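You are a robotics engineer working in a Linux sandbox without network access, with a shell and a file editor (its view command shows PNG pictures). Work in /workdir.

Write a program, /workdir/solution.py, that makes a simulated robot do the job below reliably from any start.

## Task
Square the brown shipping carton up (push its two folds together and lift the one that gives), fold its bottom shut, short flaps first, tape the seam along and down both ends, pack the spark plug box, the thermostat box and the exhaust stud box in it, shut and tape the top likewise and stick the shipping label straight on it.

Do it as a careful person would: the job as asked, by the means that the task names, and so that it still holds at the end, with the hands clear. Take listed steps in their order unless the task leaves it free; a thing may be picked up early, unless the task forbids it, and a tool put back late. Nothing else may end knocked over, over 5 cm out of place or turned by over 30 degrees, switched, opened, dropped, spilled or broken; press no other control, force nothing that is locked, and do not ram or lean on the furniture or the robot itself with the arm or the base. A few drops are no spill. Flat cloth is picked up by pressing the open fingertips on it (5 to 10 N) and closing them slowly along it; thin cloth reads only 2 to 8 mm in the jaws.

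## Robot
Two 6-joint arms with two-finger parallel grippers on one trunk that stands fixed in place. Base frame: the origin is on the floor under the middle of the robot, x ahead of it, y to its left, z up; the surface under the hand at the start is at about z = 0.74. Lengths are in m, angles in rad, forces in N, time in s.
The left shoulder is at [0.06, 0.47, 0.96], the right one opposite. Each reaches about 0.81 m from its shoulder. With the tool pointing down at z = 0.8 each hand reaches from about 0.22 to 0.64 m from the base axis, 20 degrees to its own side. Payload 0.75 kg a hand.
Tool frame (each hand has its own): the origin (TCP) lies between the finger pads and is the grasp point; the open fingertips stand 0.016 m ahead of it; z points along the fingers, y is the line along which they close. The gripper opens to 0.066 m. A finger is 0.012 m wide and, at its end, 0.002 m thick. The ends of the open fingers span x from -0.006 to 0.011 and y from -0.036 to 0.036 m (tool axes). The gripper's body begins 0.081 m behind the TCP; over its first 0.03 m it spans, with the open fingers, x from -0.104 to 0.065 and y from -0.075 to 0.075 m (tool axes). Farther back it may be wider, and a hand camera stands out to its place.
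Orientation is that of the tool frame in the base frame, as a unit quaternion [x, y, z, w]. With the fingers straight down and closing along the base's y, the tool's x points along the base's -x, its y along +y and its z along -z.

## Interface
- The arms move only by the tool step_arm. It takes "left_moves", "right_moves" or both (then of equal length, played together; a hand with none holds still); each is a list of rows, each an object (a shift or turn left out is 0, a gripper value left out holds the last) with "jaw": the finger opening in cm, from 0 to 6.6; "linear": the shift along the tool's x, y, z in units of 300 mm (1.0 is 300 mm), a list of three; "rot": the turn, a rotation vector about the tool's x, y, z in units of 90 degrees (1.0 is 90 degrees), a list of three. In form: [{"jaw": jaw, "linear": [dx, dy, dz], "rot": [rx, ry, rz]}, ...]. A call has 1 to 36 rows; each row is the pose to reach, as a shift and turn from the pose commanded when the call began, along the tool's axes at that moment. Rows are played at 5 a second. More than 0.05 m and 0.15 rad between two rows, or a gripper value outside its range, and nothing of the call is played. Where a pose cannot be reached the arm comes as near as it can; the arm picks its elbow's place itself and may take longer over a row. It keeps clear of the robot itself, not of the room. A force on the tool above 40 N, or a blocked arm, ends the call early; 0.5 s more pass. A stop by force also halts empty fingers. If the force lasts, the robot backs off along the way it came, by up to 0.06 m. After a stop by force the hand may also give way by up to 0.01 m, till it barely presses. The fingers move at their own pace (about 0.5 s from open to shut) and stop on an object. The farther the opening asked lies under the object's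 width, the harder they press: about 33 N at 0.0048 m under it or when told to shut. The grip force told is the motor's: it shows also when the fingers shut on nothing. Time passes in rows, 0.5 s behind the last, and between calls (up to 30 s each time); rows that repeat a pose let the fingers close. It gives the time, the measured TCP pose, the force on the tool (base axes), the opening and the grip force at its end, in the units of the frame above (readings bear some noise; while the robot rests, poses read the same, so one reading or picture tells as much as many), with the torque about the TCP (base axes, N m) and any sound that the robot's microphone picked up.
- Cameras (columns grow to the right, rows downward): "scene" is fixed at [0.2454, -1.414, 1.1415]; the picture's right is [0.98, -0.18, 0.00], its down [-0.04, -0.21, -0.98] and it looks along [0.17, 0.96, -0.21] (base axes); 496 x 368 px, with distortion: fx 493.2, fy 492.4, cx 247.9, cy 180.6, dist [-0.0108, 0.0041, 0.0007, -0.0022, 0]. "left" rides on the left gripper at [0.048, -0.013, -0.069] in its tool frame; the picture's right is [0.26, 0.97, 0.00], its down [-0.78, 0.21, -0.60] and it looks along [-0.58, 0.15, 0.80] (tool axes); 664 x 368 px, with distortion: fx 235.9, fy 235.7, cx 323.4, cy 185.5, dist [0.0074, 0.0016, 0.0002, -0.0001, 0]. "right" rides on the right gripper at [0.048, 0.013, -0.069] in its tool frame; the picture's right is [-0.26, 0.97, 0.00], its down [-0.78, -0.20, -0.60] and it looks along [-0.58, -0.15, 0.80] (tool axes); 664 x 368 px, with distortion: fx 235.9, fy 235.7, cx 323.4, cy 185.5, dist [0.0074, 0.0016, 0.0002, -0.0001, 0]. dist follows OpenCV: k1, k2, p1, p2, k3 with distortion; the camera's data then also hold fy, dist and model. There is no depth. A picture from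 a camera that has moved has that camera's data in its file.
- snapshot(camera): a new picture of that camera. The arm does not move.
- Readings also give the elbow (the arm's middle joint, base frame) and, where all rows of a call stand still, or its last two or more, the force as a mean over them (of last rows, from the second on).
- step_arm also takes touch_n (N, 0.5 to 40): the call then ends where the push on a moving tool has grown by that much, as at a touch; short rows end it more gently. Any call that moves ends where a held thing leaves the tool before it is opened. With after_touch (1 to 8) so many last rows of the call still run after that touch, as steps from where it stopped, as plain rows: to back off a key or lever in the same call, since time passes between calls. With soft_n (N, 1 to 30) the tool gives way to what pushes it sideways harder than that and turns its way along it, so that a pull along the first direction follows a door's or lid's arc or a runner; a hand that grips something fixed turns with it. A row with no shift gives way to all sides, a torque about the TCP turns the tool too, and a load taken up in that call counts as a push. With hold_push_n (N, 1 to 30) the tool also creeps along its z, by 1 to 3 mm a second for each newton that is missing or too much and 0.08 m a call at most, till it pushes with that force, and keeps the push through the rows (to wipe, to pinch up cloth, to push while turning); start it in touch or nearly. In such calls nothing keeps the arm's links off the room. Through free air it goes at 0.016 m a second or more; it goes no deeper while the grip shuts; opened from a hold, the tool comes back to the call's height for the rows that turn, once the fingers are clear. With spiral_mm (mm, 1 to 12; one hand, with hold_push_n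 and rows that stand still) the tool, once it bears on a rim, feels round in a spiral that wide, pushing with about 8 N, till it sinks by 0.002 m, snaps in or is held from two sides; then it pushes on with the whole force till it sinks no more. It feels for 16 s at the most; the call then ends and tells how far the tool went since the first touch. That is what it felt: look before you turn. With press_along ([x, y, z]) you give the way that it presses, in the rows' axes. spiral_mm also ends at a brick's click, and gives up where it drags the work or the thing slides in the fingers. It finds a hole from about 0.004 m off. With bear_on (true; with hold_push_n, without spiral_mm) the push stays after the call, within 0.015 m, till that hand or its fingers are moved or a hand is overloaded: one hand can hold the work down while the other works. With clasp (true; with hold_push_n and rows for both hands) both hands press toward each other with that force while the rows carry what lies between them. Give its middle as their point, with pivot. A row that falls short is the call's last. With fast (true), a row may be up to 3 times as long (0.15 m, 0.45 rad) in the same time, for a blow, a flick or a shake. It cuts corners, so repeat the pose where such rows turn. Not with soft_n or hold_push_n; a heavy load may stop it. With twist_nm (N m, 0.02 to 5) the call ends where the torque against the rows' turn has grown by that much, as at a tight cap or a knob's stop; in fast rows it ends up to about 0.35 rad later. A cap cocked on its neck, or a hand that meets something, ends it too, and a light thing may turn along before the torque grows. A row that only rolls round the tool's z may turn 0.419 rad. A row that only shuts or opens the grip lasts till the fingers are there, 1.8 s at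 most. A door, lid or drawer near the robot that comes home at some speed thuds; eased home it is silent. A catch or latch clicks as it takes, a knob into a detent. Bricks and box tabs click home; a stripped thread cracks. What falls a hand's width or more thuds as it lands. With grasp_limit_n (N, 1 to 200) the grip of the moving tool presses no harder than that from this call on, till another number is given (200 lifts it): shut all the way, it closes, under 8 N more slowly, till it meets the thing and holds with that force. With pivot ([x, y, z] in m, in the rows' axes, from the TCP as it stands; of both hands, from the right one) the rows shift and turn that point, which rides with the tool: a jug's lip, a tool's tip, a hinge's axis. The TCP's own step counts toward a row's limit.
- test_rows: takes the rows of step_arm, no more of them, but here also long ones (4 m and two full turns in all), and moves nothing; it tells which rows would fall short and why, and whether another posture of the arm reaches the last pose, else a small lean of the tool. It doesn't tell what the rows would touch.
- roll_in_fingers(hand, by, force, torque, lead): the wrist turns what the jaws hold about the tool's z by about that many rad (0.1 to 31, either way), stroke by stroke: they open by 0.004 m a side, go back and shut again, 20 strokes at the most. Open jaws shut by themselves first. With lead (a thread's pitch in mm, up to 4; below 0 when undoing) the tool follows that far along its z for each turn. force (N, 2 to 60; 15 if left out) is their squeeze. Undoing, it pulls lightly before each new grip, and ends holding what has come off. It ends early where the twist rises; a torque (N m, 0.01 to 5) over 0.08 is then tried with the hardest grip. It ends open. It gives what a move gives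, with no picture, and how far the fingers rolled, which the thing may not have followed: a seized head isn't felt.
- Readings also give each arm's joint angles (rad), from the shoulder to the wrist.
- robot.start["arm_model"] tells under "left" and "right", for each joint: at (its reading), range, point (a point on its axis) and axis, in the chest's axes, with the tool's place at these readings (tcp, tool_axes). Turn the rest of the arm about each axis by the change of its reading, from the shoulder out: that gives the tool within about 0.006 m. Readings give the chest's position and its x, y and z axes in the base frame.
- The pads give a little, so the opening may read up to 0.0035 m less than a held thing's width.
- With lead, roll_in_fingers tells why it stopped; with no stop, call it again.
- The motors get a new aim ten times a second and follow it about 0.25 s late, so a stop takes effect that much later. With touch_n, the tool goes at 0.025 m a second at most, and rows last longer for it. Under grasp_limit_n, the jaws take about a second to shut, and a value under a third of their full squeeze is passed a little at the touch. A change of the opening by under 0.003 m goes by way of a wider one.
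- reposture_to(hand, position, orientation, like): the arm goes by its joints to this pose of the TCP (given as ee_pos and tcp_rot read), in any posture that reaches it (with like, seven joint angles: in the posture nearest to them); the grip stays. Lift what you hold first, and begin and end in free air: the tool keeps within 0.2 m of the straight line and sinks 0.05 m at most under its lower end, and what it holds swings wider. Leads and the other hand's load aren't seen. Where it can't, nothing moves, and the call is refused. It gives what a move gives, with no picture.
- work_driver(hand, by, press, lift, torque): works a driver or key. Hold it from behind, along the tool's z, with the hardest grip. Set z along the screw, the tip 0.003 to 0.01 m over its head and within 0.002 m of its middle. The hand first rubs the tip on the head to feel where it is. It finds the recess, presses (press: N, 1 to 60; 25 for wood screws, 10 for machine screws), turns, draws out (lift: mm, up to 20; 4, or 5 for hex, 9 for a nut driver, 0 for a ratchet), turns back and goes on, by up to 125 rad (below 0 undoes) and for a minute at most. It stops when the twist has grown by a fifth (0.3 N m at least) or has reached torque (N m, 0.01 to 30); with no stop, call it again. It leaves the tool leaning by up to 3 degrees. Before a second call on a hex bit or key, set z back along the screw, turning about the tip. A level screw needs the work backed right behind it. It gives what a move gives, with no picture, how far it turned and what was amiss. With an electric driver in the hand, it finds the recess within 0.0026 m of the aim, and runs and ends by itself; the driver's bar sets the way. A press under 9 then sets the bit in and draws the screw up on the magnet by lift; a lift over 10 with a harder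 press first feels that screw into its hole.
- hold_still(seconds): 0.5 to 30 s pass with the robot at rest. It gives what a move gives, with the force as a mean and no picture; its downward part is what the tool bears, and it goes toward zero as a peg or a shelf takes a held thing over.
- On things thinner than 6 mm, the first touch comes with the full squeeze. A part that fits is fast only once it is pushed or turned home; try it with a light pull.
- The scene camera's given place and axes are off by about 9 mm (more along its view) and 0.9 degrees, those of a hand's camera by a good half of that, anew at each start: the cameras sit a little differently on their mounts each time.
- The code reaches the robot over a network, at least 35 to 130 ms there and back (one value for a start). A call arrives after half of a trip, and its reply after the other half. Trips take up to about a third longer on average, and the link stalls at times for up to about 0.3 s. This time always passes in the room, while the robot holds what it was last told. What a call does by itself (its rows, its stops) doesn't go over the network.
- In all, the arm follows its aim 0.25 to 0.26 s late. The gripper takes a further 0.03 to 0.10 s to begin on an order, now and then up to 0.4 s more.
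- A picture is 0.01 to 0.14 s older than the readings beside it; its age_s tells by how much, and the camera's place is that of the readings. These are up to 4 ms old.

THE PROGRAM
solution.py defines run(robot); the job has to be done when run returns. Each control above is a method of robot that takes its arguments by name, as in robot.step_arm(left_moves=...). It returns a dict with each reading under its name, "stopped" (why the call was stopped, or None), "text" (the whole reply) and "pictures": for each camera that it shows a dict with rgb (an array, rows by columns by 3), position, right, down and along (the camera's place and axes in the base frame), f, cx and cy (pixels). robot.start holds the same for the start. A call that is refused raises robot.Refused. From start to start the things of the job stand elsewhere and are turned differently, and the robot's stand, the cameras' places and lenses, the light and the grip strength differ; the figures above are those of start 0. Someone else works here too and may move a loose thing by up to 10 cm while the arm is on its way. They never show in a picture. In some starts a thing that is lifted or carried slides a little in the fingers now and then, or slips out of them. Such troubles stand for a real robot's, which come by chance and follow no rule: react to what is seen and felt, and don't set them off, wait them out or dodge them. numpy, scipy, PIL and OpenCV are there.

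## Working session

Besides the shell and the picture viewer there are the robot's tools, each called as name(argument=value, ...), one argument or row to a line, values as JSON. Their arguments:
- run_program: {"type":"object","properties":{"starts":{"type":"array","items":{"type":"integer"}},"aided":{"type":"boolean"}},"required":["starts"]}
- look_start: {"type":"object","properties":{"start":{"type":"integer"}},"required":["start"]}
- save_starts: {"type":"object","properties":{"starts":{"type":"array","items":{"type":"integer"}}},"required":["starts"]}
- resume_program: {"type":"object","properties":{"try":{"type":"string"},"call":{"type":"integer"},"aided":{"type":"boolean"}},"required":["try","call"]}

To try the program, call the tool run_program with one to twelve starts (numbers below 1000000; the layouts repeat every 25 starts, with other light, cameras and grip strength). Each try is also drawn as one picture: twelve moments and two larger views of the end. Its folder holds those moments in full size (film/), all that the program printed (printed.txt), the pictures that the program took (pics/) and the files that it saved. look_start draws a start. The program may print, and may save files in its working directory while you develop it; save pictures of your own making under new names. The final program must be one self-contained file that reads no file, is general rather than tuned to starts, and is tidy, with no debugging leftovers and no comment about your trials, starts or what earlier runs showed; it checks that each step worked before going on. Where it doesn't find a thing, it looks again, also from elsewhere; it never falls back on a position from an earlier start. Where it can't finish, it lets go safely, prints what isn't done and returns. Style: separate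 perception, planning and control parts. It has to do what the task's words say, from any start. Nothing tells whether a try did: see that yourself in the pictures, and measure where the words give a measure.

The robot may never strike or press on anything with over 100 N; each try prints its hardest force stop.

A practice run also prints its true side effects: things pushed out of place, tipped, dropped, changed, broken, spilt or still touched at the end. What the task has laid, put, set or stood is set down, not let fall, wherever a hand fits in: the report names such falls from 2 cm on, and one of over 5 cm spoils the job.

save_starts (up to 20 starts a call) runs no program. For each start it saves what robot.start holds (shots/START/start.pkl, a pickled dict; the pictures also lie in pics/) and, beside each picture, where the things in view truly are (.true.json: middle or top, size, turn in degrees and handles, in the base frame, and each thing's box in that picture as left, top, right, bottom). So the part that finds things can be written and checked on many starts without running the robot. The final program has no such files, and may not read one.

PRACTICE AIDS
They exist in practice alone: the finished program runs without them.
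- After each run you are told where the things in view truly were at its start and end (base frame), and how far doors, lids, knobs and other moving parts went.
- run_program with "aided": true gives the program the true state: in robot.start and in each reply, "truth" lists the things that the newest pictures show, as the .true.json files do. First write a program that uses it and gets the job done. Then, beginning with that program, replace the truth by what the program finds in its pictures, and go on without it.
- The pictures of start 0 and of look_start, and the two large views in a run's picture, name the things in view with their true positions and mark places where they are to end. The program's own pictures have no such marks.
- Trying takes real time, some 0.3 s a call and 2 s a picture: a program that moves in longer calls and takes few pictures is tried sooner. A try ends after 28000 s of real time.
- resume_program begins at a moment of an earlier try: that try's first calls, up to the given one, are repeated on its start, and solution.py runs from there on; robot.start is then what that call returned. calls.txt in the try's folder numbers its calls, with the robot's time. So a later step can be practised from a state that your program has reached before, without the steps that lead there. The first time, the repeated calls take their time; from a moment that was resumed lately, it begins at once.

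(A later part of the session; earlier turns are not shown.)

run_program(
  starts=[35,36,37,38,39,40,41,42],
  aided=true,
)

```text
start 35: the program ran to its end; ended at 1074 s after 542 calls; force stops 0; side effects: none; picture: runs/068_start35/film.png
truly, at the start (base frame, m): brown shipping carton middle [0.281, -0.167, 0.742], turned -86.0 degrees; spark plug box middle [0.444, 0.001, 0.76], turned 32.0 degrees; brown shipping carton inside top [0.236, -0.17, 0.818], turned -86.0 degrees; thermostat box middle [0.355, 0.22, 0.76], turned 39.0 degrees; exhaust stud box middle [0.31, 0.015, 0.755], turned -75.0 degrees; shipping label middle [0.589, 0.005, 0.815], turned -92.0 degrees; brown shipping carton back top flap middle [0.379, -0.311, 0.751], turned to 0.0 degrees (shut 90.0, open 0.0); brown shipping carton back wall middle [0.29, -0.316, 0.751], turned to 178.0 degrees (shut 90.0, open 0.0); brown shipping carton front top flap middle [0.369, -0.161, 0.742], turned to 0.0 degrees (shut 90.0, open 0.0); brown shipping carton left wall middle [0.278, -0.132, 0.748], turned to 2.0 degrees (shut 90.0, open 0.0); brown shipping carton left top flap middle [0.363, -0.126, 0.748], turned to 0.0 degrees (shut 90.0, open 0.0); brown shipping carton left bottom flap middle [0.194, -0.137, 0.748], turned to 0.0 degrees (shut 90.0, open 0.0); brown shipping carton back bottom flap middle [0.202, -0.322, 0.751], turned to 0.0 degrees (shut 90.0, open 0.0); brown shipping carton front bottom flap middle [0.192, -0.173, 0.742], turned to 0.0 degrees (shut 90.0, open 0.0); label feeder middle [0.622, 0.003, 0.777], turned -92.0 degrees; red tape gun middle [0.404, -0.586, 0.769], turned 10.0 degrees
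truly, at the end (base frame, m): brown shipping carton middle [0.431, -0.133, 0.792], turned -58.0 degrees; shipping label middle [0.384, -0.137, 0.845], turned -148.0 degrees; brown shipping carton right top flap middle [0.406, -0.24, 0.839], turned to 90.5 degrees (shut 90.0, open 0.0); brown shipping carton back top flap middle [0.337, -0.201, 0.843], turned to 89.8 degrees (shut 90.0, open 0.0); brown shipping carton right wall middle [0.428, -0.272, 0.792], turned to 87.4 degrees (shut 90.0, open 0.0); brown shipping carton back wall middle [0.305, -0.221, 0.792], turned to 92.6 degrees (shut 90.0, open 0.0); red tape gun middle [0.419, -0.59, 0.769], turned 9.0 degrees; brown shipping carton front top flap middle [0.398, -0.154, 0.843], turned to 90.3 degrees (shut 90.0, open 0.0); brown shipping carton left top flap middle [0.329, -0.114, 0.839], turned to 90.3 degrees (shut 90.0, open 0.0); brown shipping carton left wall middle [0.307, -0.083, 0.792], turned to 87.4 degrees (shut 90.0, open 0.0)
truly, parts that move: brown shipping carton back top flap turns from 90 (shut) to 0 (open) degrees: 0 at the start, -100.5 to 90.3 on the way, 89.8 at the end; brown shipping carton back wall turns from 90 (shut) to 0 (open) degrees: 178 at the start, 47.1 to 178 on the way, 92.6 at the end; brown shipping carton front top flap turns from 90 (shut) to 0 (open) degrees: 0 at the start, -103 to 90.4 on the way, 90.3 at the end; brown shipping carton left wall turns from 90 (shut) to 0 (open) degrees: 2 at the start, 2 to 132.9 on the way, 87.4 at the end; brown shipping carton left top flap turns from 90 (shut) to 0 (open) degrees: 0 at the start, 0 to 150.7 on the way, 90.3 at the end; brown shipping carton left bottom flap turns from 90 (shut) to 0 (open) degrees: 0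 at the start, 0 to 150.9 on the way, 89.7 at the end; brown shipping carton back bottom flap turns from 90 (shut) to 0 (open) degrees: 0 at the start, -15 to 90.4 on the way, 90 at the end; brown shipping carton front bottom flap turns from 90 (shut) to 0 (open) degrees: 0 at the start, -1.5 to 90.3 on the way, 90 at the end
ok 14

start 36: the program ran to its end; ended at 1706 s after 791 calls; force stops 0; side effects: none; picture: runs/068_start36/film.png
truly, at the start (base frame, m): spark plug box middle [0.306, 0.112, 0.76], turned 92.0 degrees; brown shipping carton inside top [0.321, -0.157, 0.818], turned -63.0 degrees; thermostat box middle [0.369, 0.272, 0.76], turned 39.0 degrees; exhaust stud box middle [0.399, 0.055, 0.755], turned 11.0 degrees; shipping label middle [0.533, 0.076, 0.815], turned -64.0 degrees; label feeder middle [0.562, 0.09, 0.777], turned -64.0 degrees; brown shipping carton back wall middle [0.43, -0.269, 0.751], turned to 178.0 degrees (shut 90.0, open 0.0); brown shipping carton back bottom flap middle [0.351, -0.31, 0.751], turned to 0.0 degrees (shut 90.0, open 0.0); brown shipping carton left wall middle [0.345, -0.105, 0.748], turned to 2.0 degrees (shut 90.0, open 0.0); brown shipping carton front bottom flap middle [0.282, -0.177, 0.742], turned to 0.0 degrees (shut 90.0, open 0.0); brown shipping carton left bottom flap middle [0.27, -0.144, 0.748], turned to 0.0 degrees (shut 90.0, open 0.0); brown shipping carton left top flap middle [0.421, -0.066, 0.748], turned to 0.0 degrees (shut 90.0, open 0.0); brown shipping carton right wall middle [0.446, -0.301, 0.744], turned to 2.0 degrees (shut 90.0, open 0.0); brown shipping carton right bottom flap middle [0.37, -0.34, 0.744], turned to -0.0 degrees (shut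 90.0, open 0.0); brown shipping carton back top flap middle [0.509, -0.229, 0.751], turned to 0.0 degrees (shut 90.0, open 0.0); brown shipping carton front top flap middle [0.44, -0.095, 0.742], turned to 0.0 degrees (shut 90.0, open 0.0)
truly, at the end (base frame, m): brown shipping carton middle [0.428, -0.144, 0.792], turned -59.0 degrees; shipping label middle [0.383, -0.144, 0.845], turned -149.0 degrees; brown shipping carton right top flap middle [0.401, -0.25, 0.839], turned to 90.4 degrees (shut 90.0, open 0.0); brown shipping carton back top flap middle [0.333, -0.209, 0.843], turned to 89.5 degrees (shut 90.0, open 0.0); brown shipping carton right wall middle [0.422, -0.282, 0.792], turned to 87.6 degrees (shut 90.0, open 0.0); red tape gun middle [0.417, -0.539, 0.769], turned 10.0 degrees; brown shipping carton back wall middle [0.3, -0.229, 0.792], turned to 92.4 degrees (shut 90.0, open 0.0); brown shipping carton front top flap middle [0.396, -0.164, 0.843], turned to 90.3 degrees (shut 90.0, open 0.0); brown shipping carton left wall middle [0.306, -0.091, 0.792], turned to 87.6 degrees (shut 90.0, open 0.0)
truly, parts that move: brown shipping carton back wall turns from 90 (shut) to 0 (open) degrees: 178 at the start, 45.7 to 178 on the way, 92.4 at the end; brown shipping carton back bottom flap turns from 90 (shut) to 0 (open) degrees: 0 at the start, -13.8 to 90.4 on the way, 90 at the end; brown shipping carton left wall turns from 90 (shut) to 0 (open) degrees: 2 at the start, 2 to 134.3 on the way, 87.6 at the end; brown shipping carton front bottom flap turns from 90 (shut) to 0 (open) degrees: 0 at the start, -1.6 to 90.3 on the way, 90 at the end; brown shipping carton left bottom flap turns from 90 (shut) to 0 (open) degrees: 0 at the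 start, 0 to 151.4 on the way, 89.7 at the end; brown shipping carton left top flap turns from 90 (shut) to 0 (open) degrees: 0 at the start, 0 to 150.7 on the way, 90.6 at the end; brown shipping carton right wall turns from 90 (shut) to 0 (open) degrees: 2 at the start, 2 to 134.3 on the way, 87.6 at the end; brown shipping carton right bottom flap turns from 90 (shut) to 0 (open) degrees: -0 at the start, -0 to 151.4 on the way, 89.7 at the end
ok 14

start 37: the program ran to its end; ended at 1919 s after 939 calls; force stops 0; side effects: none; picture: runs/068_start37/film.png
truly, at the start (base frame, m): brown shipping carton middle [0.342, -0.15, 0.742], turned -61.0 degrees; spark plug box middle [0.563, 0.021, 0.76], turned 14.0 degrees; brown shipping carton inside top [0.303, -0.171, 0.818], turned -61.0 degrees; thermostat box middle [0.469, 0.193, 0.76], turned -84.0 degrees; exhaust stud box middle [0.414, 0.056, 0.755], turned 167.0 degrees; shipping label middle [0.552, 0.159, 0.815], turned -88.0 degrees; brown shipping carton back wall middle [0.414, -0.281, 0.751], turned to 178.0 degrees (shut 90.0, open 0.0); brown shipping carton back bottom flap middle [0.336, -0.324, 0.751], turned to 0.0 degrees (shut 90.0, open 0.0); brown shipping carton left wall middle [0.325, -0.119, 0.748], turned to 2.0 degrees (shut 90.0, open 0.0); brown shipping carton front bottom flap middle [0.264, -0.192, 0.742], turned to 0.0 degrees (shut 90.0, open 0.0); brown shipping carton right wall middle [0.431, -0.312, 0.744], turned to 2.0 degrees (shut 90.0, open 0.0); brown shipping carton left bottom flap middle [0.25, -0.16, 0.748], turned to 0.0 degrees (shut 90.0, open 0.0); brown shipping carton back top flap middle [0.492, -0.238, 0.751], turned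 to 0.0 degrees (shut 90.0, open 0.0); brown shipping carton right bottom flap middle [0.357, -0.353, 0.744], turned to -0.0 degrees (shut 90.0, open 0.0); brown shipping carton left top flap middle [0.399, -0.078, 0.748], turned to 0.0 degrees (shut 90.0, open 0.0); brown shipping carton front top flap middle [0.42, -0.107, 0.742], turned to 0.0 degrees (shut 90.0, open 0.0)
truly, at the end (base frame, m): brown shipping carton middle [0.422, -0.135, 0.792], turned -57.0 degrees; shipping label middle [0.552, 0.159, 0.815], turned -88.0 degrees; brown shipping carton right top flap middle [0.397, -0.241, 0.839], turned to 90.5 degrees (shut 90.0, open 0.0); brown shipping carton left top flap middle [0.319, -0.115, 0.839], turned to 90.6 degrees (shut 90.0, open 0.0); brown shipping carton left wall middle [0.298, -0.084, 0.792], turned to 88.3 degrees (shut 90.0, open 0.0); brown shipping carton right wall middle [0.418, -0.272, 0.792], turned to 88.3 degrees (shut 90.0, open 0.0); brown shipping carton back top flap middle [0.327, -0.201, 0.843], turned to 89.8 degrees (shut 90.0, open 0.0); brown shipping carton front top flap middle [0.39, -0.155, 0.843], turned to 90.3 degrees (shut 90.0, open 0.0); brown shipping carton back wall middle [0.295, -0.221, 0.792], turned to 91.7 degrees (shut 90.0, open 0.0); red tape gun middle [0.424, -0.54, 0.769], turned 9.0 degrees; brown shipping carton back bottom flap middle [0.327, -0.201, 0.742], turned to 90.0 degrees (shut 90.0, open 0.0); leaflet middle [0.726, -0.299, 0.873], turned -100.0 degrees; label feeder middle [0.585, 0.16, 0.777], turned -88.0 degrees
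truly, parts that move: brown shipping carton back wall turns from 90 (shut) to 0 (open) degrees: 178 at the start, 45.3 to 178 on the way, 91.7 at the end; brown shipping carton back bottom flap turns from 90 (shut) to 0 (open) degrees: 0 at the start, -12.6 to 90.4 on the way, 90 at the end; brown shipping carton left wall turns from 90 (shut) to 0 (open) degrees: 2 at the start, 2 to 134.7 on the way, 88.3 at the end; brown shipping carton front bottom flap turns from 90 (shut) to 0 (open) degrees: 0 at the start, -1.5 to 90.3 on the way, 90 at the end; brown shipping carton right wall turns from 90 (shut) to 0 (open) degrees: 2 at the start, 2 to 134.7 on the way, 88.3 at the end; brown shipping carton left bottom flap turns from 90 (shut) to 0 (open) degrees: 0 at the start, 0 to 150.7 on the way, 89.7 at the end; brown shipping carton back top flap turns from 90 (shut) to 0 (open) degrees: 0 at the start, -100.7 to 90.4 on the way, 89.8 at the end; brown shipping carton right bottom flap turns from 90 (shut) to 0 (open) degrees: -0 at the start, -0 to 150.3 on the way, 89.7 at the end
14 RuntimeError('too long')

start 38: the program ran to its end; ended at 1025 s after 563 calls; force stops 0; side effects: none; picture: runs/068_start38/film.png
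truly, at the start (base frame, m): brown shipping carton middle [0.41, -0.113, 0.742], turned -58.0 degrees; spark plug box middle [0.432, 0.255, 0.76], turned -136.0 degrees; brown shipping carton inside top [0.372, -0.137, 0.818], turned -58.0 degrees; thermostat box middle [0.339, 0.101, 0.76], turned 37.0 degrees; exhaust stud box middle [0.489, 0.105, 0.755], turned 47.0 degrees; shipping label middle [0.595, 0.169, 0.815], turned -69.0 degrees; brown shipping carton left bottom flap middle [0.319, -0.129, 0.748], turned to 0.0 degrees (shut 90.0, open 0.0); brown shipping carton left top flap middle [0.463, -0.038, 0.748], turned to 0.0 degrees (shut 90.0, open 0.0); brown shipping carton left wall middle [0.391, -0.083, 0.748], turned to 2.0 degrees (shut 90.0, open 0.0); brown shipping carton front bottom flap middle [0.334, -0.16, 0.742], turned to 0.0 degrees (shut 90.0, open 0.0); brown shipping carton front top flap middle [0.485, -0.066, 0.742], turned to 0.0 degrees (shut 90.0, open 0.0); label feeder middle [0.626, 0.181, 0.777], turned -69.0 degrees; brown shipping carton back bottom flap middle [0.414, -0.287, 0.751], turned to 0.0 degrees (shut 90.0, open 0.0); brown shipping carton back wall middle [0.489, -0.24, 0.751], turned to 178.0 degrees (shut 90.0, open 0.0); brown shipping carton right bottom flap middle [0.436, -0.315, 0.744], turned to -0.0 degrees (shut 90.0, open 0.0); brown shipping carton right wall middle [0.508, -0.27, 0.744], turned to 2.0 degrees (shut 90.0, open 0.0)
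truly, at the end (base frame, m): brown shipping carton middle [0.448, -0.152, 0.792], turned -62.0 degrees; exhaust stud box middle [0.425, -0.214, 0.762], turned 118.0 degrees; shipping label middle [0.595, 0.169, 0.815], turned -69.0 degrees; brown shipping carton left top flap middle [0.348, -0.125, 0.839], turned to 90.4 degrees (shut 90.0, open 0.0); brown shipping carton back top flap middle [0.34, -0.216, 0.869], turned to 47.7 degrees (shut 90.0, open 0.0); brown shipping carton left wall middle [0.329, -0.092, 0.792], turned to 87.4 degrees (shut 90.0, open 0.0); brown shipping carton front top flap middle [0.425, -0.164, 0.871], turned to 42.8 degrees (shut 90.0, open 0.0); brown shipping carton right top flap middle [0.414, -0.257, 0.839], turned to 90.7 degrees (shut 90.0, open 0.0); brown shipping carton back wall middle [0.315, -0.229, 0.792], turned to 92.6 degrees (shut 90.0, open 0.0); brown shipping carton right wall middle [0.433, -0.29, 0.792], turned to 87.4 degrees (shut 90.0, open 0.0); brown shipping carton back bottom flap middle [0.348, -0.211, 0.742], turned to 90.0 degrees (shut 90.0, open 0.0); brown shipping carton right bottom flap middle [0.414, -0.257, 0.745], turned to 89.7 degrees (shut 90.0, open 0.0); red tape gun middle [0.463, -0.492, 0.769], turned 10.0 degrees
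truly, parts that move: brown shipping carton left bottom flap turns from 90 (shut) to 0 (open) degrees: 0 at the start, 0 to 150.9 on the way, 89.7 at the end; brown shipping carton left top flap turns from 90 (shut) to 0 (open) degrees: 0 at the start, 0 to 150.7 on the way, 90.4 at the end; brown shipping carton left wall turns from 90 (shut) to 0 (open) degrees: 2 at the start, 2 to 132.3 on the way, 87.4 at the end; brown shipping carton front bottom flap turns from 90 (shut) to 0 (open) degrees: 0 at the start, -1.5 to 90.3 on the way, 90 at the end; brown shipping carton front top flap turns from 90 (shut) to 0 (open) degrees: 0 at the start, -102.3 to 86.5 on the way, 42.8 at the end; brown shipping carton back bottom flap turns from 90 (shut) to 0 (open) degrees: 0 at the start, -14.5 to 90.4 on the way, 90 at the end; brown shipping carton back wall turns from 90 (shut) to 0 (open) degrees: 178 at the start, 47.7 to 178 on the way, 92.6 at the end; brown shipping carton right bottom flap turns from 90 (shut) to 0 (open) degrees: -0 at the start, -0 to 150.8 on the way, 89.7 at the end
13 Failure('the carton does not follow the hands')

start 39: the program ran to its end; ended at 1018 s after 532 calls; force stops 0; side effects: none; picture: runs/068_start39/film.png
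truly, at the start (base frame, m): brown shipping carton middle [0.38, -0.102, 0.742], turned -72.0 degrees; spark plug box middle [0.412, 0.134, 0.76], turned -172.0 degrees; brown shipping carton inside top [0.338, -0.117, 0.818], turned -72.0 degrees; thermostat box middle [0.337, 0.244, 0.76], turned -13.0 degrees; exhaust stud box middle [0.561, 0.061, 0.755], turned 36.0 degrees; shipping label middle [0.55, 0.197, 0.815], turned -88.0 degrees; brown shipping carton left wall middle [0.369, -0.069, 0.748], turned to 2.0 degrees (shut 90.0, open 0.0); brown shipping carton back wall middle [0.427, -0.245, 0.751], turned to 178.0 degrees (shut 90.0, open 0.0); brown shipping carton front bottom flap middle [0.296, -0.131, 0.742], turned to 0.0 degrees (shut 90.0, open 0.0); brown shipping carton left bottom flap middle [0.288, -0.096, 0.748], turned to 0.0 degrees (shut 90.0, open 0.0); brown shipping carton front top flap middle [0.464, -0.074, 0.742], turned to 0.0 degrees (shut 90.0, open 0.0); brown shipping carton left top flap middle [0.449, -0.042, 0.748], turned to 0.0 degrees (shut 90.0, open 0.0); brown shipping carton back bottom flap middle [0.343, -0.273, 0.751], turned to 0.0 degrees (shut 90.0, open 0.0); brown shipping carton back top flap middle [0.512, -0.216, 0.751], turned to 0.0 degrees (shut 90.0, open 0.0); brown shipping carton right wall middle [0.439, -0.278, 0.744], turned to 2.0 degrees (shut 90.0, open 0.0); brown shipping carton right bottom flap middle [0.358, -0.305, 0.744], turned to -0.0 degrees (shut 90.0, open 0.0)
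truly, at the end (base frame, m): brown shipping carton middle [0.43, -0.135, 0.792], turned -58.0 degrees; shipping label middle [0.388, -0.145, 0.845], turned -147.0 degrees; brown shipping carton right top flap middle [0.405, -0.242, 0.839], turned to 90.5 degrees (shut 90.0, open 0.0); brown shipping carton back top flap middle [0.336, -0.202, 0.843], turned to 89.9 degrees (shut 90.0, open 0.0); red tape gun middle [0.414, -0.488, 0.769], turned 11.0 degrees; brown shipping carton right wall middle [0.426, -0.273, 0.792], turned to 87.4 degrees (shut 90.0, open 0.0); brown shipping carton back wall middle [0.303, -0.223, 0.792], turned to 92.6 degrees (shut 90.0, open 0.0); brown shipping carton front top flap middle [0.397, -0.155, 0.843], turned to 90.3 degrees (shut 90.0, open 0.0); brown shipping carton back bottom flap middle [0.336, -0.202, 0.742], turned to 90.0 degrees (shut 90.0, open 0.0); brown shipping carton front bottom flap middle [0.397, -0.155, 0.742], turned to 90.0 degrees (shut 90.0, open 0.0)
truly, parts that move: brown shipping carton left wall turns from 90 (shut) to 0 (open) degrees: 2 at the start, 2 to 133 on the way, 87.4 at the end; brown shipping carton back wall turns from 90 (shut) to 0 (open) degrees: 178 at the start, 47 to 178 on the way, 92.6 at the end; brown shipping carton front bottom flap turns from 90 (shut) to 0 (open) degrees: 0 at the start, -1.5 to 90.4 on the way, 90 at the end; brown shipping carton left bottom flap turns from 90 (shut) to 0 (open) degrees: 0 at the start, 0 to 151.1 on the way, 89.7 at the end; brown shipping carton front top flap turns from 90 (shut) to 0 (open) degrees: 0 at the start, -100.4 to 90.4 on the way, 90.3 at the end; brown shipping carton left top flap turns from 90 (shut) to 0 (open)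 degrees: 0 at the start, 0 to 150.7 on the way, 90.3 at the end; brown shipping carton back bottom flap turns from 90 (shut) to 0 (open) degrees: 0 at the start, -14.8 to 90.3 on the way, 90 at the end; brown shipping carton back top flap turns from 90 (shut) to 0 (open) degrees: 0 at the start, -102.3 to 90.3 on the way, 89.9 at the end
ok 14

start 40: the program ran to its end; ended at 1618 s after 788 calls; force stops 1, the hardest at 40 N; side effects: none; picture: runs/068_start40/film.png
truly, at the start (base frame, m): brown shipping carton middle [0.393, -0.145, 0.742], turned -109.0 degrees; spark plug box middle [0.385, 0.219, 0.76], turned 22.0 degrees; brown shipping carton inside top [0.35, -0.13, 0.818], turned -109.0 degrees; thermostat box middle [0.287, 0.256, 0.76], turned 175.0 degrees; exhaust stud box middle [0.372, 0.049, 0.755], turned -131.0 degrees; shipping label middle [0.501, 0.062, 0.815], turned -90.0 degrees; brown shipping carton left bottom flap middle [0.324, -0.084, 0.748], turned to 0.0 degrees (shut 90.0, open 0.0); brown shipping carton front bottom flap middle [0.309, -0.116, 0.742], turned to 0.0 degrees (shut 90.0, open 0.0); brown shipping carton left wall middle [0.404, -0.112, 0.748], turned to 2.0 degrees (shut 90.0, open 0.0); brown shipping carton back bottom flap middle [0.259, -0.257, 0.751], turned to 0.0 degrees (shut 90.0, open 0.0); brown shipping carton back wall middle [0.343, -0.287, 0.751], turned to 178.0 degrees (shut 90.0, open 0.0); label feeder middle [0.534, 0.061, 0.777], turned -90.0 degrees; brown shipping carton right bottom flap middle [0.251, -0.292, 0.744], turned to -0.0 degrees (shut 90.0, open 0.0); brown shipping carton left top flap middle [0.484, -0.14, 0.748], turned to 0.0 degrees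 (shut 90.0, open 0.0); brown shipping carton front top flap middle [0.476, -0.175, 0.742], turned to 0.0 degrees (shut 90.0, open 0.0); brown shipping carton right wall middle [0.331, -0.32, 0.744], turned to 2.0 degrees (shut 90.0, open 0.0)
truly, at the end (base frame, m): brown shipping carton middle [0.424, -0.13, 0.792], turned -60.0 degrees; shipping label middle [0.387, -0.143, 0.846], turned -150.0 degrees; brown shipping carton right top flap middle [0.395, -0.236, 0.839], turned to 90.3 degrees (shut 90.0, open 0.0); brown shipping carton back top flap middle [0.327, -0.193, 0.843], turned to 89.6 degrees (shut 90.0, open 0.0); brown shipping carton right wall middle [0.415, -0.268, 0.792], turned to 87.4 degrees (shut 90.0, open 0.0); red tape gun middle [0.417, -0.544, 0.769], turned 10.0 degrees; brown shipping carton back wall middle [0.294, -0.212, 0.792], turned to 92.6 degrees (shut 90.0, open 0.0); brown shipping carton front top flap middle [0.391, -0.149, 0.843], turned to 90.3 degrees (shut 90.0, open 0.0); brown shipping carton left top flap middle [0.324, -0.107, 0.839], turned to 90.3 degrees (shut 90.0, open 0.0); brown shipping carton left wall middle [0.303, -0.074, 0.792], turned to 87.4 degrees (shut 90.0, open 0.0)
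truly, parts that move: brown shipping carton left bottom flap turns from 90 (shut) to 0 (open) degrees: 0 at the start, 0 to 150.5 on the way, 89.7 at the end; brown shipping carton front bottom flap turns from 90 (shut) to 0 (open) degrees: 0 at the start, -5.5 to 90.5 on the way, 90 at the end; brown shipping carton left wall turns from 90 (shut) to 0 (open) degrees: 2 at the start, 2 to 135 on the way, 87.4 at the end; brown shipping carton back bottom flap turns from 90 (shut) to 0 (open) degrees: 0 at the start, -14.4 to 90.4 on the way, 90 at the end; brown shipping carton back wall turns from 90 (shut) to 0 (open) degrees: 178 at the start, 45 to 178 on the way, 92.6 at the end; brown shipping carton right bottom flap turns from 90 (shut) to 0 (open) degrees: -0 at the start, -0 to 150.6 on the way, 89.7 at the end; brown shipping carton left top flap turns from 90 (shut) to 0 (open) degrees: 0 at the start, 0 to 150.3 on the way, 90.3 at the end; brown shipping carton front top flap turns from 90 (shut) to 0 (open) degrees: 0 at the start, -101.9 to 90.4 on the way, 90.3 at the end
ok 14

start 41: the program ran to its end; ended at 1046 s after 534 calls; force stops 0; side effects: none; picture: runs/068_start41/film.png
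truly, at the start (base frame, m): brown shipping carton middle [0.392, -0.138, 0.742], turned -95.0 degrees; spark plug box middle [0.397, 0.224, 0.76], turned 12.0 degrees; brown shipping carton inside top [0.347, -0.135, 0.818], turned -95.0 degrees; thermostat box middle [0.303, 0.083, 0.76], turned 145.0 degrees; exhaust stud box middle [0.446, 0.014, 0.755], turned 71.0 degrees; shipping label middle [0.533, 0.13, 0.815], turned -90.0 degrees; brown shipping carton left bottom flap middle [0.31, -0.096, 0.748], turned to 0.0 degrees (shut 90.0, open 0.0); brown shipping carton front bottom flap middle [0.303, -0.131, 0.742], turned to 0.0 degrees (shut 90.0, open 0.0); brown shipping carton left wall middle [0.395, -0.103, 0.748], turned to 2.0 degrees (shut 90.0, open 0.0); brown shipping carton left top flap middle [0.479, -0.11, 0.748], turned to 0.0 degrees (shut 90.0, open 0.0); brown shipping carton back bottom flap middle [0.291, -0.28, 0.751], turned to 0.0 degrees (shut 90.0, open 0.0); brown shipping carton front top flap middle [0.48, -0.146, 0.742], turned to 0.0 degrees (shut 90.0, open 0.0); brown shipping carton back wall middle [0.38, -0.288, 0.751], turned to 178.0 degrees (shut 90.0, open 0.0); brown shipping carton back top flap middle [0.468, -0.295, 0.751], turned to 0.0 degrees (shut 90.0, open 0.0); label feeder middle [0.566, 0.13, 0.777], turned -90.0 degrees
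truly, at the end (base frame, m): brown shipping carton middle [0.424, -0.144, 0.792], turned -60.0 degrees; shipping label middle [0.383, -0.152, 0.845], turned -149.0 degrees; brown shipping carton right top flap middle [0.395, -0.25, 0.839], turned to 90.0 degrees (shut 90.0, open 0.0); brown shipping carton back top flap middle [0.327, -0.207, 0.843], turned to 89.9 degrees (shut 90.0, open 0.0); brown shipping carton right wall middle [0.415, -0.282, 0.792], turned to 87.4 degrees (shut 90.0, open 0.0); red tape gun middle [0.412, -0.54, 0.769], turned 11.0 degrees; brown shipping carton back wall middle [0.294, -0.227, 0.792], turned to 92.6 degrees (shut 90.0, open 0.0); brown shipping carton front top flap middle [0.391, -0.163, 0.843], turned to 90.3 degrees (shut 90.0, open 0.0); brown shipping carton left top flap middle [0.323, -0.121, 0.839], turned to 90.0 degrees (shut 90.0, open 0.0); brown shipping carton left wall middle [0.302, -0.089, 0.792], turned to 87.4 degrees (shut 90.0, open 0.0)
truly, parts that move: brown shipping carton left bottom flap turns from 90 (shut) to 0 (open) degrees: 0 at the start, 0 to 150.8 on the way, 89.7 at the end; brown shipping carton front bottom flap turns from 90 (shut) to 0 (open) degrees: 0 at the start, -1.9 to 90.3 on the way, 90 at the end; brown shipping carton left wall turns from 90 (shut) to 0 (open) degrees: 2 at the start, 2 to 133.1 on the way, 87.4 at the end; brown shipping carton left top flap turns from 90 (shut) to 0 (open) degrees: 0 at the start, 0 to 150.1 on the way, 90 at the end; brown shipping carton back bottom flap turns from 90 (shut) to 0 (open) degrees: 0 at the start, -15.5 to 90.4 on the way, 90 at the end; brown shipping carton front top flap turns from 90 (shut) to 0 (open) degrees: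 0 at the start, -102.9 to 90.3 on the way, 90.3 at the end; brown shipping carton back wall turns from 90 (shut) to 0 (open) degrees: 178 at the start, 46.9 to 178 on the way, 92.6 at the end; brown shipping carton back top flap turns from 90 (shut) to 0 (open) degrees: 0 at the start, -102.7 to 90.3 on the way, 89.9 at the end
ok 14

start 42: the program ran to its end; ended at 1107 s after 568 calls; force stops 0; side effects: none; picture: runs/068_start42/film.png
truly, at the start (base frame, m): brown shipping carton middle [0.506, -0.045, 0.742], turned -85.0 degrees; spark plug box middle [0.314, 0.118, 0.76], turned 139.0 degrees; brown shipping carton inside top [0.462, -0.049, 0.818], turned -85.0 degrees; thermostat box middle [0.347, 0.35, 0.76], turned -165.0 degrees; exhaust stud box middle [0.466, 0.135, 0.755], turned -38.0 degrees; shipping label middle [0.59, 0.222, 0.815], turned -93.0 degrees; brown shipping carton left bottom flap middle [0.418, -0.017, 0.748], turned to 0.0 degrees (shut 90.0, open 0.0); brown shipping carton front bottom flap middle [0.417, -0.052, 0.742], turned to 0.0 degrees (shut 90.0, open 0.0); brown shipping carton back bottom flap middle [0.43, -0.202, 0.751], turned to 0.0 degrees (shut 90.0, open 0.0); brown shipping carton right bottom flap middle [0.437, -0.237, 0.744], turned to -0.0 degrees (shut 90.0, open 0.0); brown shipping carton left wall middle [0.503, -0.01, 0.748], turned to 2.0 degrees (shut 90.0, open 0.0); label feeder middle [0.623, 0.22, 0.777], turned -93.0 degrees; brown shipping carton back wall middle [0.518, -0.195, 0.751], turned to 178.0 degrees (shut 90.0, open 0.0); brown shipping carton right wall middle [0.521, -0.23, 0.744], turned to 2.0 degrees (shut 90.0, open 0.0); brown shipping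 carton left top flap middle [0.588, -0.003, 0.748], turned to 0.0 degrees (shut 90.0, open 0.0); brown shipping carton front top flap middle [0.595, -0.038, 0.742], turned to 0.0 degrees (shut 90.0, open 0.0)
truly, at the end (base frame, m): brown shipping carton middle [0.449, -0.15, 0.792], turned -63.0 degrees; shipping label middle [0.338, -0.191, 0.846], turned -154.0 degrees; brown shipping carton right top flap middle [0.414, -0.253, 0.839], turned to 89.9 degrees (shut 90.0, open 0.0); brown shipping carton back top flap middle [0.348, -0.206, 0.843], turned to 90.0 degrees (shut 90.0, open 0.0); brown shipping carton right wall middle [0.432, -0.287, 0.792], turned to 88.3 degrees (shut 90.0, open 0.0); brown shipping carton back wall middle [0.314, -0.224, 0.792], turned to 91.7 degrees (shut 90.0, open 0.0); red tape gun middle [0.464, -0.485, 0.769], turned 10.0 degrees; brown shipping carton front top flap middle [0.415, -0.168, 0.843], turned to 90.2 degrees (shut 90.0, open 0.0); brown shipping carton left top flap middle [0.349, -0.121, 0.838], turned to 91.0 degrees (shut 90.0, open 0.0); brown shipping carton back bottom flap middle [0.348, -0.206, 0.742], turned to 90.0 degrees (shut 90.0, open 0.0); brown shipping carton left wall middle [0.331, -0.087, 0.792], turned to 88.3 degrees (shut 90.0, open 0.0)
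truly, parts that move: brown shipping carton left bottom flap turns from 90 (shut) to 0 (open) degrees: 0 at the start, 0 to 150.7 on the way, 89.7 at the end; brown shipping carton front bottom flap turns from 90 (shut) to 0 (open) degrees: 0 at the start, -1.6 to 90.4 on the way, 90 at the end; brown shipping carton back bottom flap turns from 90 (shut) to 0 (open) degrees: 0 at the start, -14 to 90.4 on the way, 90 at the end; brown shipping carton right bottom flap turns from 90 (shut) to 0 (open) degrees: -0 at the start, -0 to 148.4 on the way, 89.7 at the end; brown shipping carton left wall turns from 90 (shut) to 0 (open) degrees: 2 at the start, 2 to 134.1 on the way, 88.3 at the end; brown shipping carton back wall turns from 90 (shut) to 0 (open) degrees: 178 at the start, 45.9 to 178 on the way, 91.7 at the end; brown shipping carton right wall turns from 90 (shut) to 0 (open) degrees: 2 at the start, 2 to 134.1 on the way, 88.3 at the end; brown shipping carton left top flap turns from 90 (shut) to 0 (open) degrees: 0 at the start, 0 to 151.3 on the way, 91 at the end
ok 14
```

```bash
cd /workdir; for d in runs/068*; do echo "== $(basename $d)"; grep -E "TROUBLE|Traceback|TAPE|on carton|thud" $d/out.txt | cut -c1-200; tail -1 $d/out.txt | cut -c1-60; done
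```

```text
== 068_start35
[264 522s] TAPE [0.063 0.063]
[413 794s] TROUBLE Blocked('the right hand has lost its hold') play:2222<move:2226<travel:2230<go:2283<lay_strip:2865<tape_seam:2853<guarded:3239
[504 985s] TAPE [0.072 0.072]
[540 1070s] label (384,-137,845 -58) tilt 0 err 1,-3,-0.3 on carton -25,35,-1 -1
[541 1071s] CHECKPOINT 14 1070.8
== 068_start36
[60 128s] TROUBLE Blocked('the left hand has lost its hold') play:2222<move:2226<travel:2230<go:2283<set_down:2630<clear_table:2608<place_flat_carton:2647<square_up:2671<guarded:3239
[303 642s] TAPE [0.063 0.042]
[376 806s] TAPE [0.063 0.063]
[614 1282s] TAPE [0.072 0.045]
[653 1375s] TROUBLE Failure("the tape's end does not stick") anchor_tape:2950<lay_strip:2868<tape_seam:2855<guarded:3239
[669 1418s] TAPE [0.072 0.046]
[752 1614s] TAPE [0.072 0.072]
[789 1701s] label (383,-144,845 -59) tilt 0 err -2,-3,-0.5 on carton -27,38,-1 0
[790 1702s] CHECKPOINT 14 1702.3
== 068_start37
[319 654s] TAPE [0.06 -0 ]
[423 877s] TAPE [0.06 0.021]
[423 877s] TROUBLE Failure('the tape does not cover the seam and both ends') tape_seam:2857<guarded:3239
[431 890s] TAPE [0.063 0.021]
[529 1087s] TAPE [0.06 0.063]
[563 1159s] TROUBLE Blocked('the left hand has lost its hold') play:2222<move:2226<take:2625<put_in:2843<pack:2830<guarded:3239
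[771 1543s] TROUBLE Blocked('the right hand has lost its hold') play:2222<move:2226<set_gun_down:2919<return_gun:2888<lay_strip:2871<tape_seam:2853<guarded:3239
[781 1560s] TAPE [-0 0.047]
[830 1668s] TROUBLE Failure("the tape's end does not stick") anchor_tape:2950<lay_strip:2868<tape_seam:2853<guarded:3239
[846 1708s] TAPE [-0 0.049]
[935 1918s] TAPE [0.072 0.072]
[936 1919s] Traceback _ins:3241 RuntimeError('too long')
[936 1919s] Traceback _ins:3241 RuntimeError('too long')
== 068_start38
[245 492s] TAPE [0.063 0.063]
[409 774s] TROUBLE Failure('the carton does not follow the hands') bring_to:2759<lay_strip:2860<tape_seam:2853<guarded:3239
[445 834s] TROUBLE Failure('the carton does not follow the hands') bring_to:2759<lay_strip:2860<tape_seam:2853<guarded:3239
[481 896s] TROUBLE Failure('the carton does not follow the hands') bring_to:2759<lay_strip:2860<tape_seam:2853<guarded:3239
[522 960s] TROUBLE Failure('the carton does not follow the hands') bring_to:2759<lay_strip:2860<tape_seam:2853<guarded:3239
[558 1020s] TROUBLE Failure('the carton does not follow the hands') bring_to:2759<lay_strip:2860<tape_seam:2853<guarded:3239
[560 1025s] Traceback bring_to:2759<lay_strip:2860<tape_seam:2853<guarded:3239<insist:2556<_ins:3240 Failure('the carton does not follow the hands')
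[560 1025s] Traceback bring_to:2759<lay_strip:2860<tape_seam
== 068_start39
[77 155s] TROUBLE Failure('the exhaust stud box has been moved') take:2620<clear_table:2607<place_flat_carton:2647<square_up:2671<guarded:3239
[281 544s] TAPE [0.066 0.063]
[498 945s] TAPE [0.072 0.072]
[530 1012s] label (388,-145,845 -57) tilt 0 err 1,-3,-0.2 on carton -17,36,-1 1
[531 1013s] CHECKPOINT 14 1012.7
== 068_start40
[110 223s] TROUBLE Blocked('stopped in row 4 (right hand): the force on the tool passed its limit at 40 N (th play:2222<move:2226<clasp:2310<bear:2734<place_flat_carton:2656<square_up:2671<guarded:323
[263 508s] TROUBLE Failure("the tape's end does not stick") anchor_tape:2950<lay_strip:2868<tape_seam:2853<guarded:3239
[281 552s] TAPE [-0.114 -0.114]
[411 842s] TAPE [0.063 0.024]
[528 1084s] TAPE [0.063 0.063]
[755 1533s] TAPE [0.072 0.072]
[786 1612s] label (387,-143,846 -60) tilt 0 err 1,-2,-0.1 on carton -10,38,0 0
[787 1614s] CHECKPOINT 14 1613.8
== 068_start41
[39 94s] TROUBLE Failure('the spark plug box has been moved') take:2620<clear_table:2607<place_flat_carton:2647<square_up:2671<guarded:3239
[284 566s] TAPE [0.06 0.063]
[500 973s] TAPE [0.072 0.072]
[532 1039s] label (383,-152,845 -59) tilt 0 err 2,-2,-0.6 on carton -17,38,-1 1
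[533 1040s] CHECKPOINT 14 1040.5
== 068_start42
[251 518s] TAPE [0.066 0.06 ]
[316 629s] TROUBLE Failure('the fingers missed the exhaust stud box') seize:2266<take:2622<put_in:2843<pack:2830<guarded:3239
[439 835s] TROUBLE Failure('the carton does not follow the hands') bring_to:2759<lay_strip:2860<tape_seam:2853<guarded:3239
[534 1031s] TAPE [0.072 0.072]
[566 1100s] label (338,-191,846 -64) tilt 0 err 0,-2,0.7 on carton -16,-41,0 -1
[567 1102s] CHECKPOINT 14 1101.8
```

```bash
cd /workdir; grep survey runs/068_start38/out.txt runs/068_start42/out.txt | cut -c1-250; awk '/CHECKPOINT 12/{f=1} f' runs/068_start38/out.txt | head -18 | cut -c1-200; echo; awk '/CHECKPOINT 12/{f=1} f' runs/068_start42/out.txt | head -14 | cut -c1-200; cat dev/r.sh
```

```text
runs/068_start38/out.txt:[33 58s] survey flat (450,-177,746 -58) -1,0,0.2 gun -1,0,-0.1 feeder -2,2,-0.8 0,1,-0.1 0,1,-0.0 -1,0,-1.0 st (370,-180,740 -96) (360,0,740 -75) (360,-200,740 -62)
runs/068_start42/out.txt:[41 82s] survey flat (512,-120,746 -85) 1,-1,-0.0 gun 1,0,-0.0 feeder 1,-1,0.1 1,-1,0.4 3,-1,0.2 2,-1,-0.5 st (370,-180,740 -96) (360,0,740 -75) (380,-185,740 -62)
[376 719s] CHECKPOINT 12 718.9
[382 727s] clasped -0.002 (363,-5,792 -77) t0 sk93 fl 48,91,43,90 l lag 0,-5,2 F -13,14,8 r lag -2,3,0 F -6,-10,4
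[383 732s] borne (395,-181,792 -63) t0 sk93 fl 48,91,43,90 l lag 2,-3,6 F -10,18,7 r lag -3,3,-1 F -13,-4,3
[387 738s] carton (395,-181,792 -63) t0 sk93 fl 48,91,43,90 err 1,0,0.1 sk -1 fl 4,-1,1,-1 mm 0.038
[392 747s] clasped -0.002 (395,-181,792 -63) t0 sk93 fl 48,91,43,90 l lag 2,-3,5 F -14,20,7 r lag -2,4,-2 F 21,-1,-7
[393 749s] borne (393,-184,792 -63) t0 sk93 fl 48,91,43,90 l lag 0,-1,2 F 10,-12,-10 r lag -3,6,0 F 18,-1,-7
[397 755s] carton (393,-184,792 -64) t0 sk93 fl 48,91,43,90 err 1,-1,-0.0 sk 0 fl 5,-1,2,-1 mm 0.028
[404 766s] clasped -0.002 (394,-185,792 -64) t0 sk93 fl 48,91,43,90 l lag 2,-3,6 F -14,19,7 r lag -3,4,-2 F 20,0,-8
[405 768s] borne (392,-185,792 -63) t0 sk93 fl 48,91,43,90 l lag 2,-1,3 F 8,-10,-11 r lag -3,6,1 F 18,-3,-8
[409 774s] carton (392,-185,792 -64) t0 sk93 fl 48,91,43,90 err 0,0,0.1 sk 0 fl 7,-1,2,-1 mm 0.034
[409 774s] TROUBLE Failure('the carton does not follow the hands') bring_to:2759<lay_strip:2860<tape_seam:2853<guarded:3239
[414 780s] carton (392,-185,792 -64) t0 sk93 fl 48,91,43,90 err 0,0,-0.3 sk 0 fl 5,-1,3,-1 mm 0.029
[419 791s] clasped -0.002 (392,-185,792 -64) t0 sk93 fl 48,91,43,90 l lag 2,-3,5 F -14,19,7 r lag -2,3,-3 F 20,-2,-7
[420 793s] borne (391,-186,792 -63) t0 sk93 fl 48,91,43,90 l lag 1,0,3 F 10,-10,-11 r lag -4,6,-2 F 18,-2,-6
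[424 799s] carton (391,-185,792 -63) t0 sk93 fl 48,91,43,90 err 0,-1,-0.3 sk 0 fl 6,-1,3,-1 mm 0.029
[428 808s] clasped -0.002 (391,-186,792 -63) t0 sk93 fl 48,91,43,90 l lag 3,-2,6 F -14,20,6 r lag -2,4,2 F 20,-2,-7
[429 810s] borne (390,-186,792 -63) t0 sk93 fl 48,91,43,90 l lag 3,-1,3 F 10,-11,-10 r lag -3,6,2 F 18,-1,-7
[433 815s] carton (390,-185,792 -63) t0 sk93 fl 48,91,43,90 err 0,0,-0.4 sk 1 fl 6,-1,2,-1 mm 0.032

[406 779s] CHECKPOINT 12 779.4
[414 789s] clasped -0.0034 (366,-6,792 -74) t0 sk92 fl 45,88,45,91 l lag 0,-4,3 F -12,15,7 r lag -4,5,2 F -9,-12,4
[415 794s] borne (400,-175,792 -64) t0 sk92 fl 45,88,45,91 l lag 2,-3,5 F -10,19,8 r lag -4,5,-1 F -6,-4,3
[419 800s] carton (400,-175,792 -63) t0 sk92 fl 45,88,45,91 err 1,0,0.4 sk -1 fl 4,2,0,-1 mm 0.047
[424 809s] clasped -0.0036 (400,-176,792 -64) t0 sk92 fl 45,88,45,91 l lag 1,-3,5 F -14,22,8 r lag -2,6,1 F 19,-3,-7
[425 811s] borne (400,-176,792 -64) t0 sk92 fl 45,88,45,91 l lag 1,-3,6 F 9,-11,-11 r lag -3,6,0 F 20,-2,-7
[429 817s] carton (400,-176,792 -64) t0 sk92 fl 45,88,45,91 err 1,0,-0.2 sk -1 fl 4,2,2,-1 mm 0.038
[434 827s] clasped -0.0036 (401,-177,792 -65) t0 sk92 fl 45,88,45,91 l lag 1,-2,6 F -12,18,8 r lag -3,7,0 F 22,-2,-7
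[435 829s] borne (399,-176,792 -64) t0 sk92 fl 45,88,45,91 l lag 1,-4,7 F 10,-13,-10 r lag -3,6,0 F 20,-2,-6
[439 835s] carton (399,-176,792 -64) t0 sk92 fl 45,88,45,91 err 2,0,0.1 sk -1 fl 4,2,2,-1 mm 0.036
[439 835s] TROUBLE Failure('the carton does not follow the hands') bring_to:2759<lay_strip:2860<tape_seam:2853<guarded:3239
[444 841s] carton (399,-176,792 -64) t0 sk92 fl 45,88,45,91 err 1,1,-0.1 sk 0 fl 3,2,0,-1 mm 0.033
[454 858s] clasped -0.0042 (400,-179,792 -65) t0 sk92 fl 45,88,45,91 l lag 1,-1,1 F -13,26,12 r lag -4,9,-4 F 22,-7,-6
[455 860s] borne (382,-188,792 -63) t0 sk92 fl 45,88,45,91 l lag -2,-2,4 F 6,-4,-9 r lag -4,9,-1 F 24,-5,-11
#!/bin/bash
# taping lines
grep -E "roll|band|TAPE|TROUBLE|held gun|Traceback|stopped" /workdir/runs/$1*/out.txt -h | sed -E 's/ [0-9]+s\] roll/]/; s/ K [-0-9,]+//; s/999,0,0,0/look/' | cut -c1-130
```

```bash
cd /workdir; awk '/CHECKPOINT 4 /{f=1} /CHECKPOINT 5 /{f=0} f' runs/068_start37/out.txt | grep -v "heard snap$" | head -64 | cut -c1-170
```

```text
[177 353s] CHECKPOINT 4 353.4
[187 366s] clasped -0.0039 (379,4,866 -68) t0 sk88 fl 51,88,51,91 l lag 1,-3,-1 F -16,17,8 r lag -6,5,-1 F -9,-13,4
[188 370s] borne (363,-187,869 -60) t1 sk89 fl 51,88,51,91 l lag 2,-1,1 F -10,22,6 r lag -7,5,-4 F 15,-4,-7
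[194 378s] carton (363,-187,866 -60) t0 sk88 fl 51,88,51,91 err 0,1,0.6 sk 0 fl 0,2,0,-1 mm 0.033
[196 381s] gun err -4,0,-0.4
[213 411s] held gun true 6,-1,-12 seen 5,0,-18
[221 421s] holding (363,-188,866 -60) t0 sk88 fl 90,90,90,91 l lag -4,6,-37 F 3,-8,20 r lag 0,0,-5 F 4,4,-6
[224 424s] band 0.77 0.0013 -0.0028
[224 424s] roll 999,0,0,0 K 1,-1,-1 true 149,0,17 read 150,2,16 lean 22,-1 F 3,3,-14 w21.9 
[227 430s] roll 112,-57,13,-5 K 1,-1,-1 true 123,0,-57 read 123,3,-57 lean 15,-1 F 4,4,-13 w23.0 
[228 432s] roll 112,-57,13,-11 K 1,-1,-1 true 125,-2,-57 read 120,4,-55 lean 16,-1 F 5,-7,-8 w24.2 
[229 435s] roll 112,-3,15,-11 K 1,-1,-1 true 121,2,-3 read 117,5,-3 lean 17,-1 F 5,2,-13 w24.2 
[231 438s] band 0.82 0.0068 -0.0012
[231 438s] roll 999,0,0,0 K 1,-1,-1 true 156,9,14 read 150,6,16 lean 23,1 F 0,4,-9 w22.1 
[233 443s] roll 112,-57,13,-5 K 1,-1,-1 true 124,-1,-62 read 119,3,-60 lean 15,-2 F 7,-9,-8 w22.5 
[234 446s] roll 112,-57,13,-12 K 1,-1,-1 true 124,-3,-62 read 116,4,-58 lean 15,-2 F 7,-6,-8 w24.2 
[235 449s] roll 112,-3,15,-12 K 1,-1,-1 true 123,-3,-9 read 114,3,-5 lean 17,-2 F 5,0,-15 w24.2 
[238 452s] band 0.71 0.0113 -0.0003
[238 452s] roll 999,0,0,0 K 1,-1,-1 true 165,15,12 read 149,4,15 lean 26,4 F 1,0,-13 w22.5 
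[240 457s] roll 112,-57,13,-5 K 1,-1,-1 true 126,6,-64 read 116,3,-58 lean 15,1 F 7,-3,-12 w22.5 
[241 460s] roll 112,-57,13,-12 K 1,0,-1 true 125,5,-63 read 112,5,-57 lean 15,0 F 6,-6,-9 w23.7 
[242 461s] roll 112,-57,13,-15 K 1,0,-1 true 125,4,-63 read 111,6,-57 lean 15,0 F 6,8,-6 w23.9 
[243 462s] roll 112,-57,13,-17 K 1,0,-1 true 123,2,-64 read 113,4,-57 lean 14,0 F 6,17,-1 w24.6 
[244 465s] roll 112,-3,15,-17 K 1,0,-1 true 125,1,-11 read 112,5,-5 lean 16,-1 F 7,1,-15 w24.6 rip, rip
[245 467s] roll 114,14,17,-17 K 1,0,-1 true 96,8,10 read 83,15,18 lean 11,0 F 1,-3,-11 w22.5 
[246 472s] roll 102,21,18,0 K 1,0,-1 true 120,0,19 read 102,2,24 lean 23,0 F 1,-1,-15 w22.3 
[247 472s] band 0.63 -0.0131 -0.0015
[247 472s] roll 999,0,0,0 K 1,0,-1 true 120,0,19 read 102,2,24 lean 23,0 F 1,-1,-15 w22.3 
[248 474s] roll 90,16,18,0 K 1,0,-1 true 108,10,10 read 90,0,15 lean 22,3 F -4,15,3 w22.3 
[249 476s] roll 87,-2,17,0 K 1,0,-1 true 120,13,-1 read 99,4,3 lean 24,4 F 1,1,7 w22.3 rip
[250 476s] band 0.58 0.0093 -0.0015
[250 476s] roll 999,0,0,0 K 1,0,-1 true 122,12,-1 read 98,4,8 lean 25,4 F 1,1,7 w22.3 
[251 478s] roll 50,-4,16,0 K 1,0,-1 true 120,10,2 read 73,-3,3 lean 32,5 F 8,3,6 w24.8 
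[252 478s] band 0.62 -0.0089 -0.0016
[252 478s] roll 999,0,0,0 K 1,0,-1 true 120,10,2 read 73,-3,3 lean 32,5 F 8,3,6 w24.8 
[253 481s] roll 10,-4,15,0 K 1,0,-1 true 72,18,9 read 21,7,10 lean 30,6 F 9,-9,0 w25.8 rip
[254 481s] band 0.47 -0.0078 -0.001
[254 481s] roll 999,0,0,0 K 1,0,-1 true 72,18,9 read 21,7,10 lean 30,6 F 9,-9,0 w25.8 
[257 492s] steady (363,-187,866 -60) t0 sk88 fl 90,90,90,91 l lag -5,6,-43 F -2,2,22 r lag -3,1,-14 F -1,-6,3
[258 495s] roll -45,-4,13,0 K 1,0,-1 true 18,20,9 read -33,10,12 lean 29,6 F 9,-8,1 w25.5 rip, rip
[259 498s] roll -104,-4,13,0 K 1,0,-1 true -44,21,9 read -94,10,12 lean 28,6 F 11,-7,2 w25.5 rip, rip
[260 501s] roll -112,14,20,0 K 1,0,-1 true -88,9,8 read -114,2,17 lean 25,4 F 14,-9,-10 w22.3 rip
[261 508s] roll -128,18,48,0 K 1,0,-1 true -110,11,13 read -133,10,13 lean 51,2 F 20,-11,-9 w21.9 
[262 510s] roll -135,8,55,0 K 1,0,-1 true -119,9,4 read -140,11,3 lean 57,1 F 23,-12,-9 w21.9 
[263 513s] roll -127,-14,59,0 K 1,0,-1 true -120,1,0 read -139,15,-2 lean 61,0 F -15,5,11 w21.9 rip
[264 515s] roll -110,-14,62,0 K 1,0,-1 true -121,2,0 read -130,21,9 lean 58,-1 F -31,11,7 w21.6 
[265 516s] roll -133,-14,59,0 K 1,0,-1 true -120,-2,0 read -140,17,-7 lean 64,-2 F 17,-11,0 w21.9 
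[266 518s] roll -133,-26,59,0 K 1,0,-1 true -121,-1,0 read -144,17,-14 lean 66,-1 F -9,1,11 w22.3 
[267 520s] roll -110,-26,62,0 K 1,-1,-1 true -118,-2,2 read -131,23,2 lean 61,-2 F -33,11,9 w21.6 
[268 522s] roll -110,-26,62,5 K 8,0,-1 true -118,-4,3 read -119,22,5 lean 65,-5 F 5,-9,6 w21.6 
[269 525s] roll -110,-26,62,15 K 13,-1,-1 true -99,-13,10 read -94,14,11 lean 69,-10 F -19,12,-6 w21.9 
[270 527s] roll -110,-26,62,22 K 13,-1,-1 true -88,-18,26 read -83,9,24 lean 74,-9 F -13,10,-9 w21.9 snap
[271 528s] roll -110,-26,62,22 K 13,-1,-1 true -89,-18,24 read -83,9,24 lean 74,-9 F 13,-8,-9 w21.9 
[272 530s] roll -110,-46,62,22 K 13,-1,-1 true -86,-13,13 read -82,15,8 lean 78,-8 F -5,2,5 w21.6 
[273 532s] roll -110,-66,62,22 K 13,-1,-1 true -82,-21,11 read -83,11,-15 lean 79,-10 F 2,-2,4 w22.1 
[274 539s] roll -138,-36,55,0 K 13,-1,-1 true -172,-16,-50 read -145,19,-34 lean 43,-14 F 1,-1,-12 w22.3 
[275 543s] roll -135,18,48,0 K 13,-1,-1 true -169,-11,5 read -141,21,20 lean 37,-13 F 0,-1,-13 w22.3 
[276 546s] roll -142,8,55,0 K 12,-1,-1 true -172,-16,-14 read -147,21,3 lean 44,-15 F 14,-8,-7 w22.3 
[277 548s] roll -134,-14,59,0 K 12,-1,-1 true -161,-16,-41 read -137,19,-24 lean 49,-14 F -6,4,0 w22.3 
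[278 550s] roll -106,-14,62,0 K 12,-1,-1 true -134,-13,-31 read -111,21,-13 lean 51,-13 F -22,14,-6 w22.3 
[279 552s] roll -106,-14,62,5 K 12,-1,-1 true -127,-14,-22 read -108,22,-8 lean 54,-13 F -23,14,-6 w22.3 
[280 555s] roll -106,-14,62,13 K 12,-1,-1 true -128,-30,-16 read -108,21,-4 lean 54,-18 F -18,11,-8 w23.9 
[281 556s] roll -106,-14,62,15 K 12,-1,-1 true -128,-35,-11 read -109,21,-4 lean 54,-19 F 14,-12,-5 w24.4 
[282 558s] roll -106,-34,62,15 K 13,-1,-1 true -130,-43,-39 read -106,20,-32 lean 54,-22 F -10,3,2 w24.4 
```

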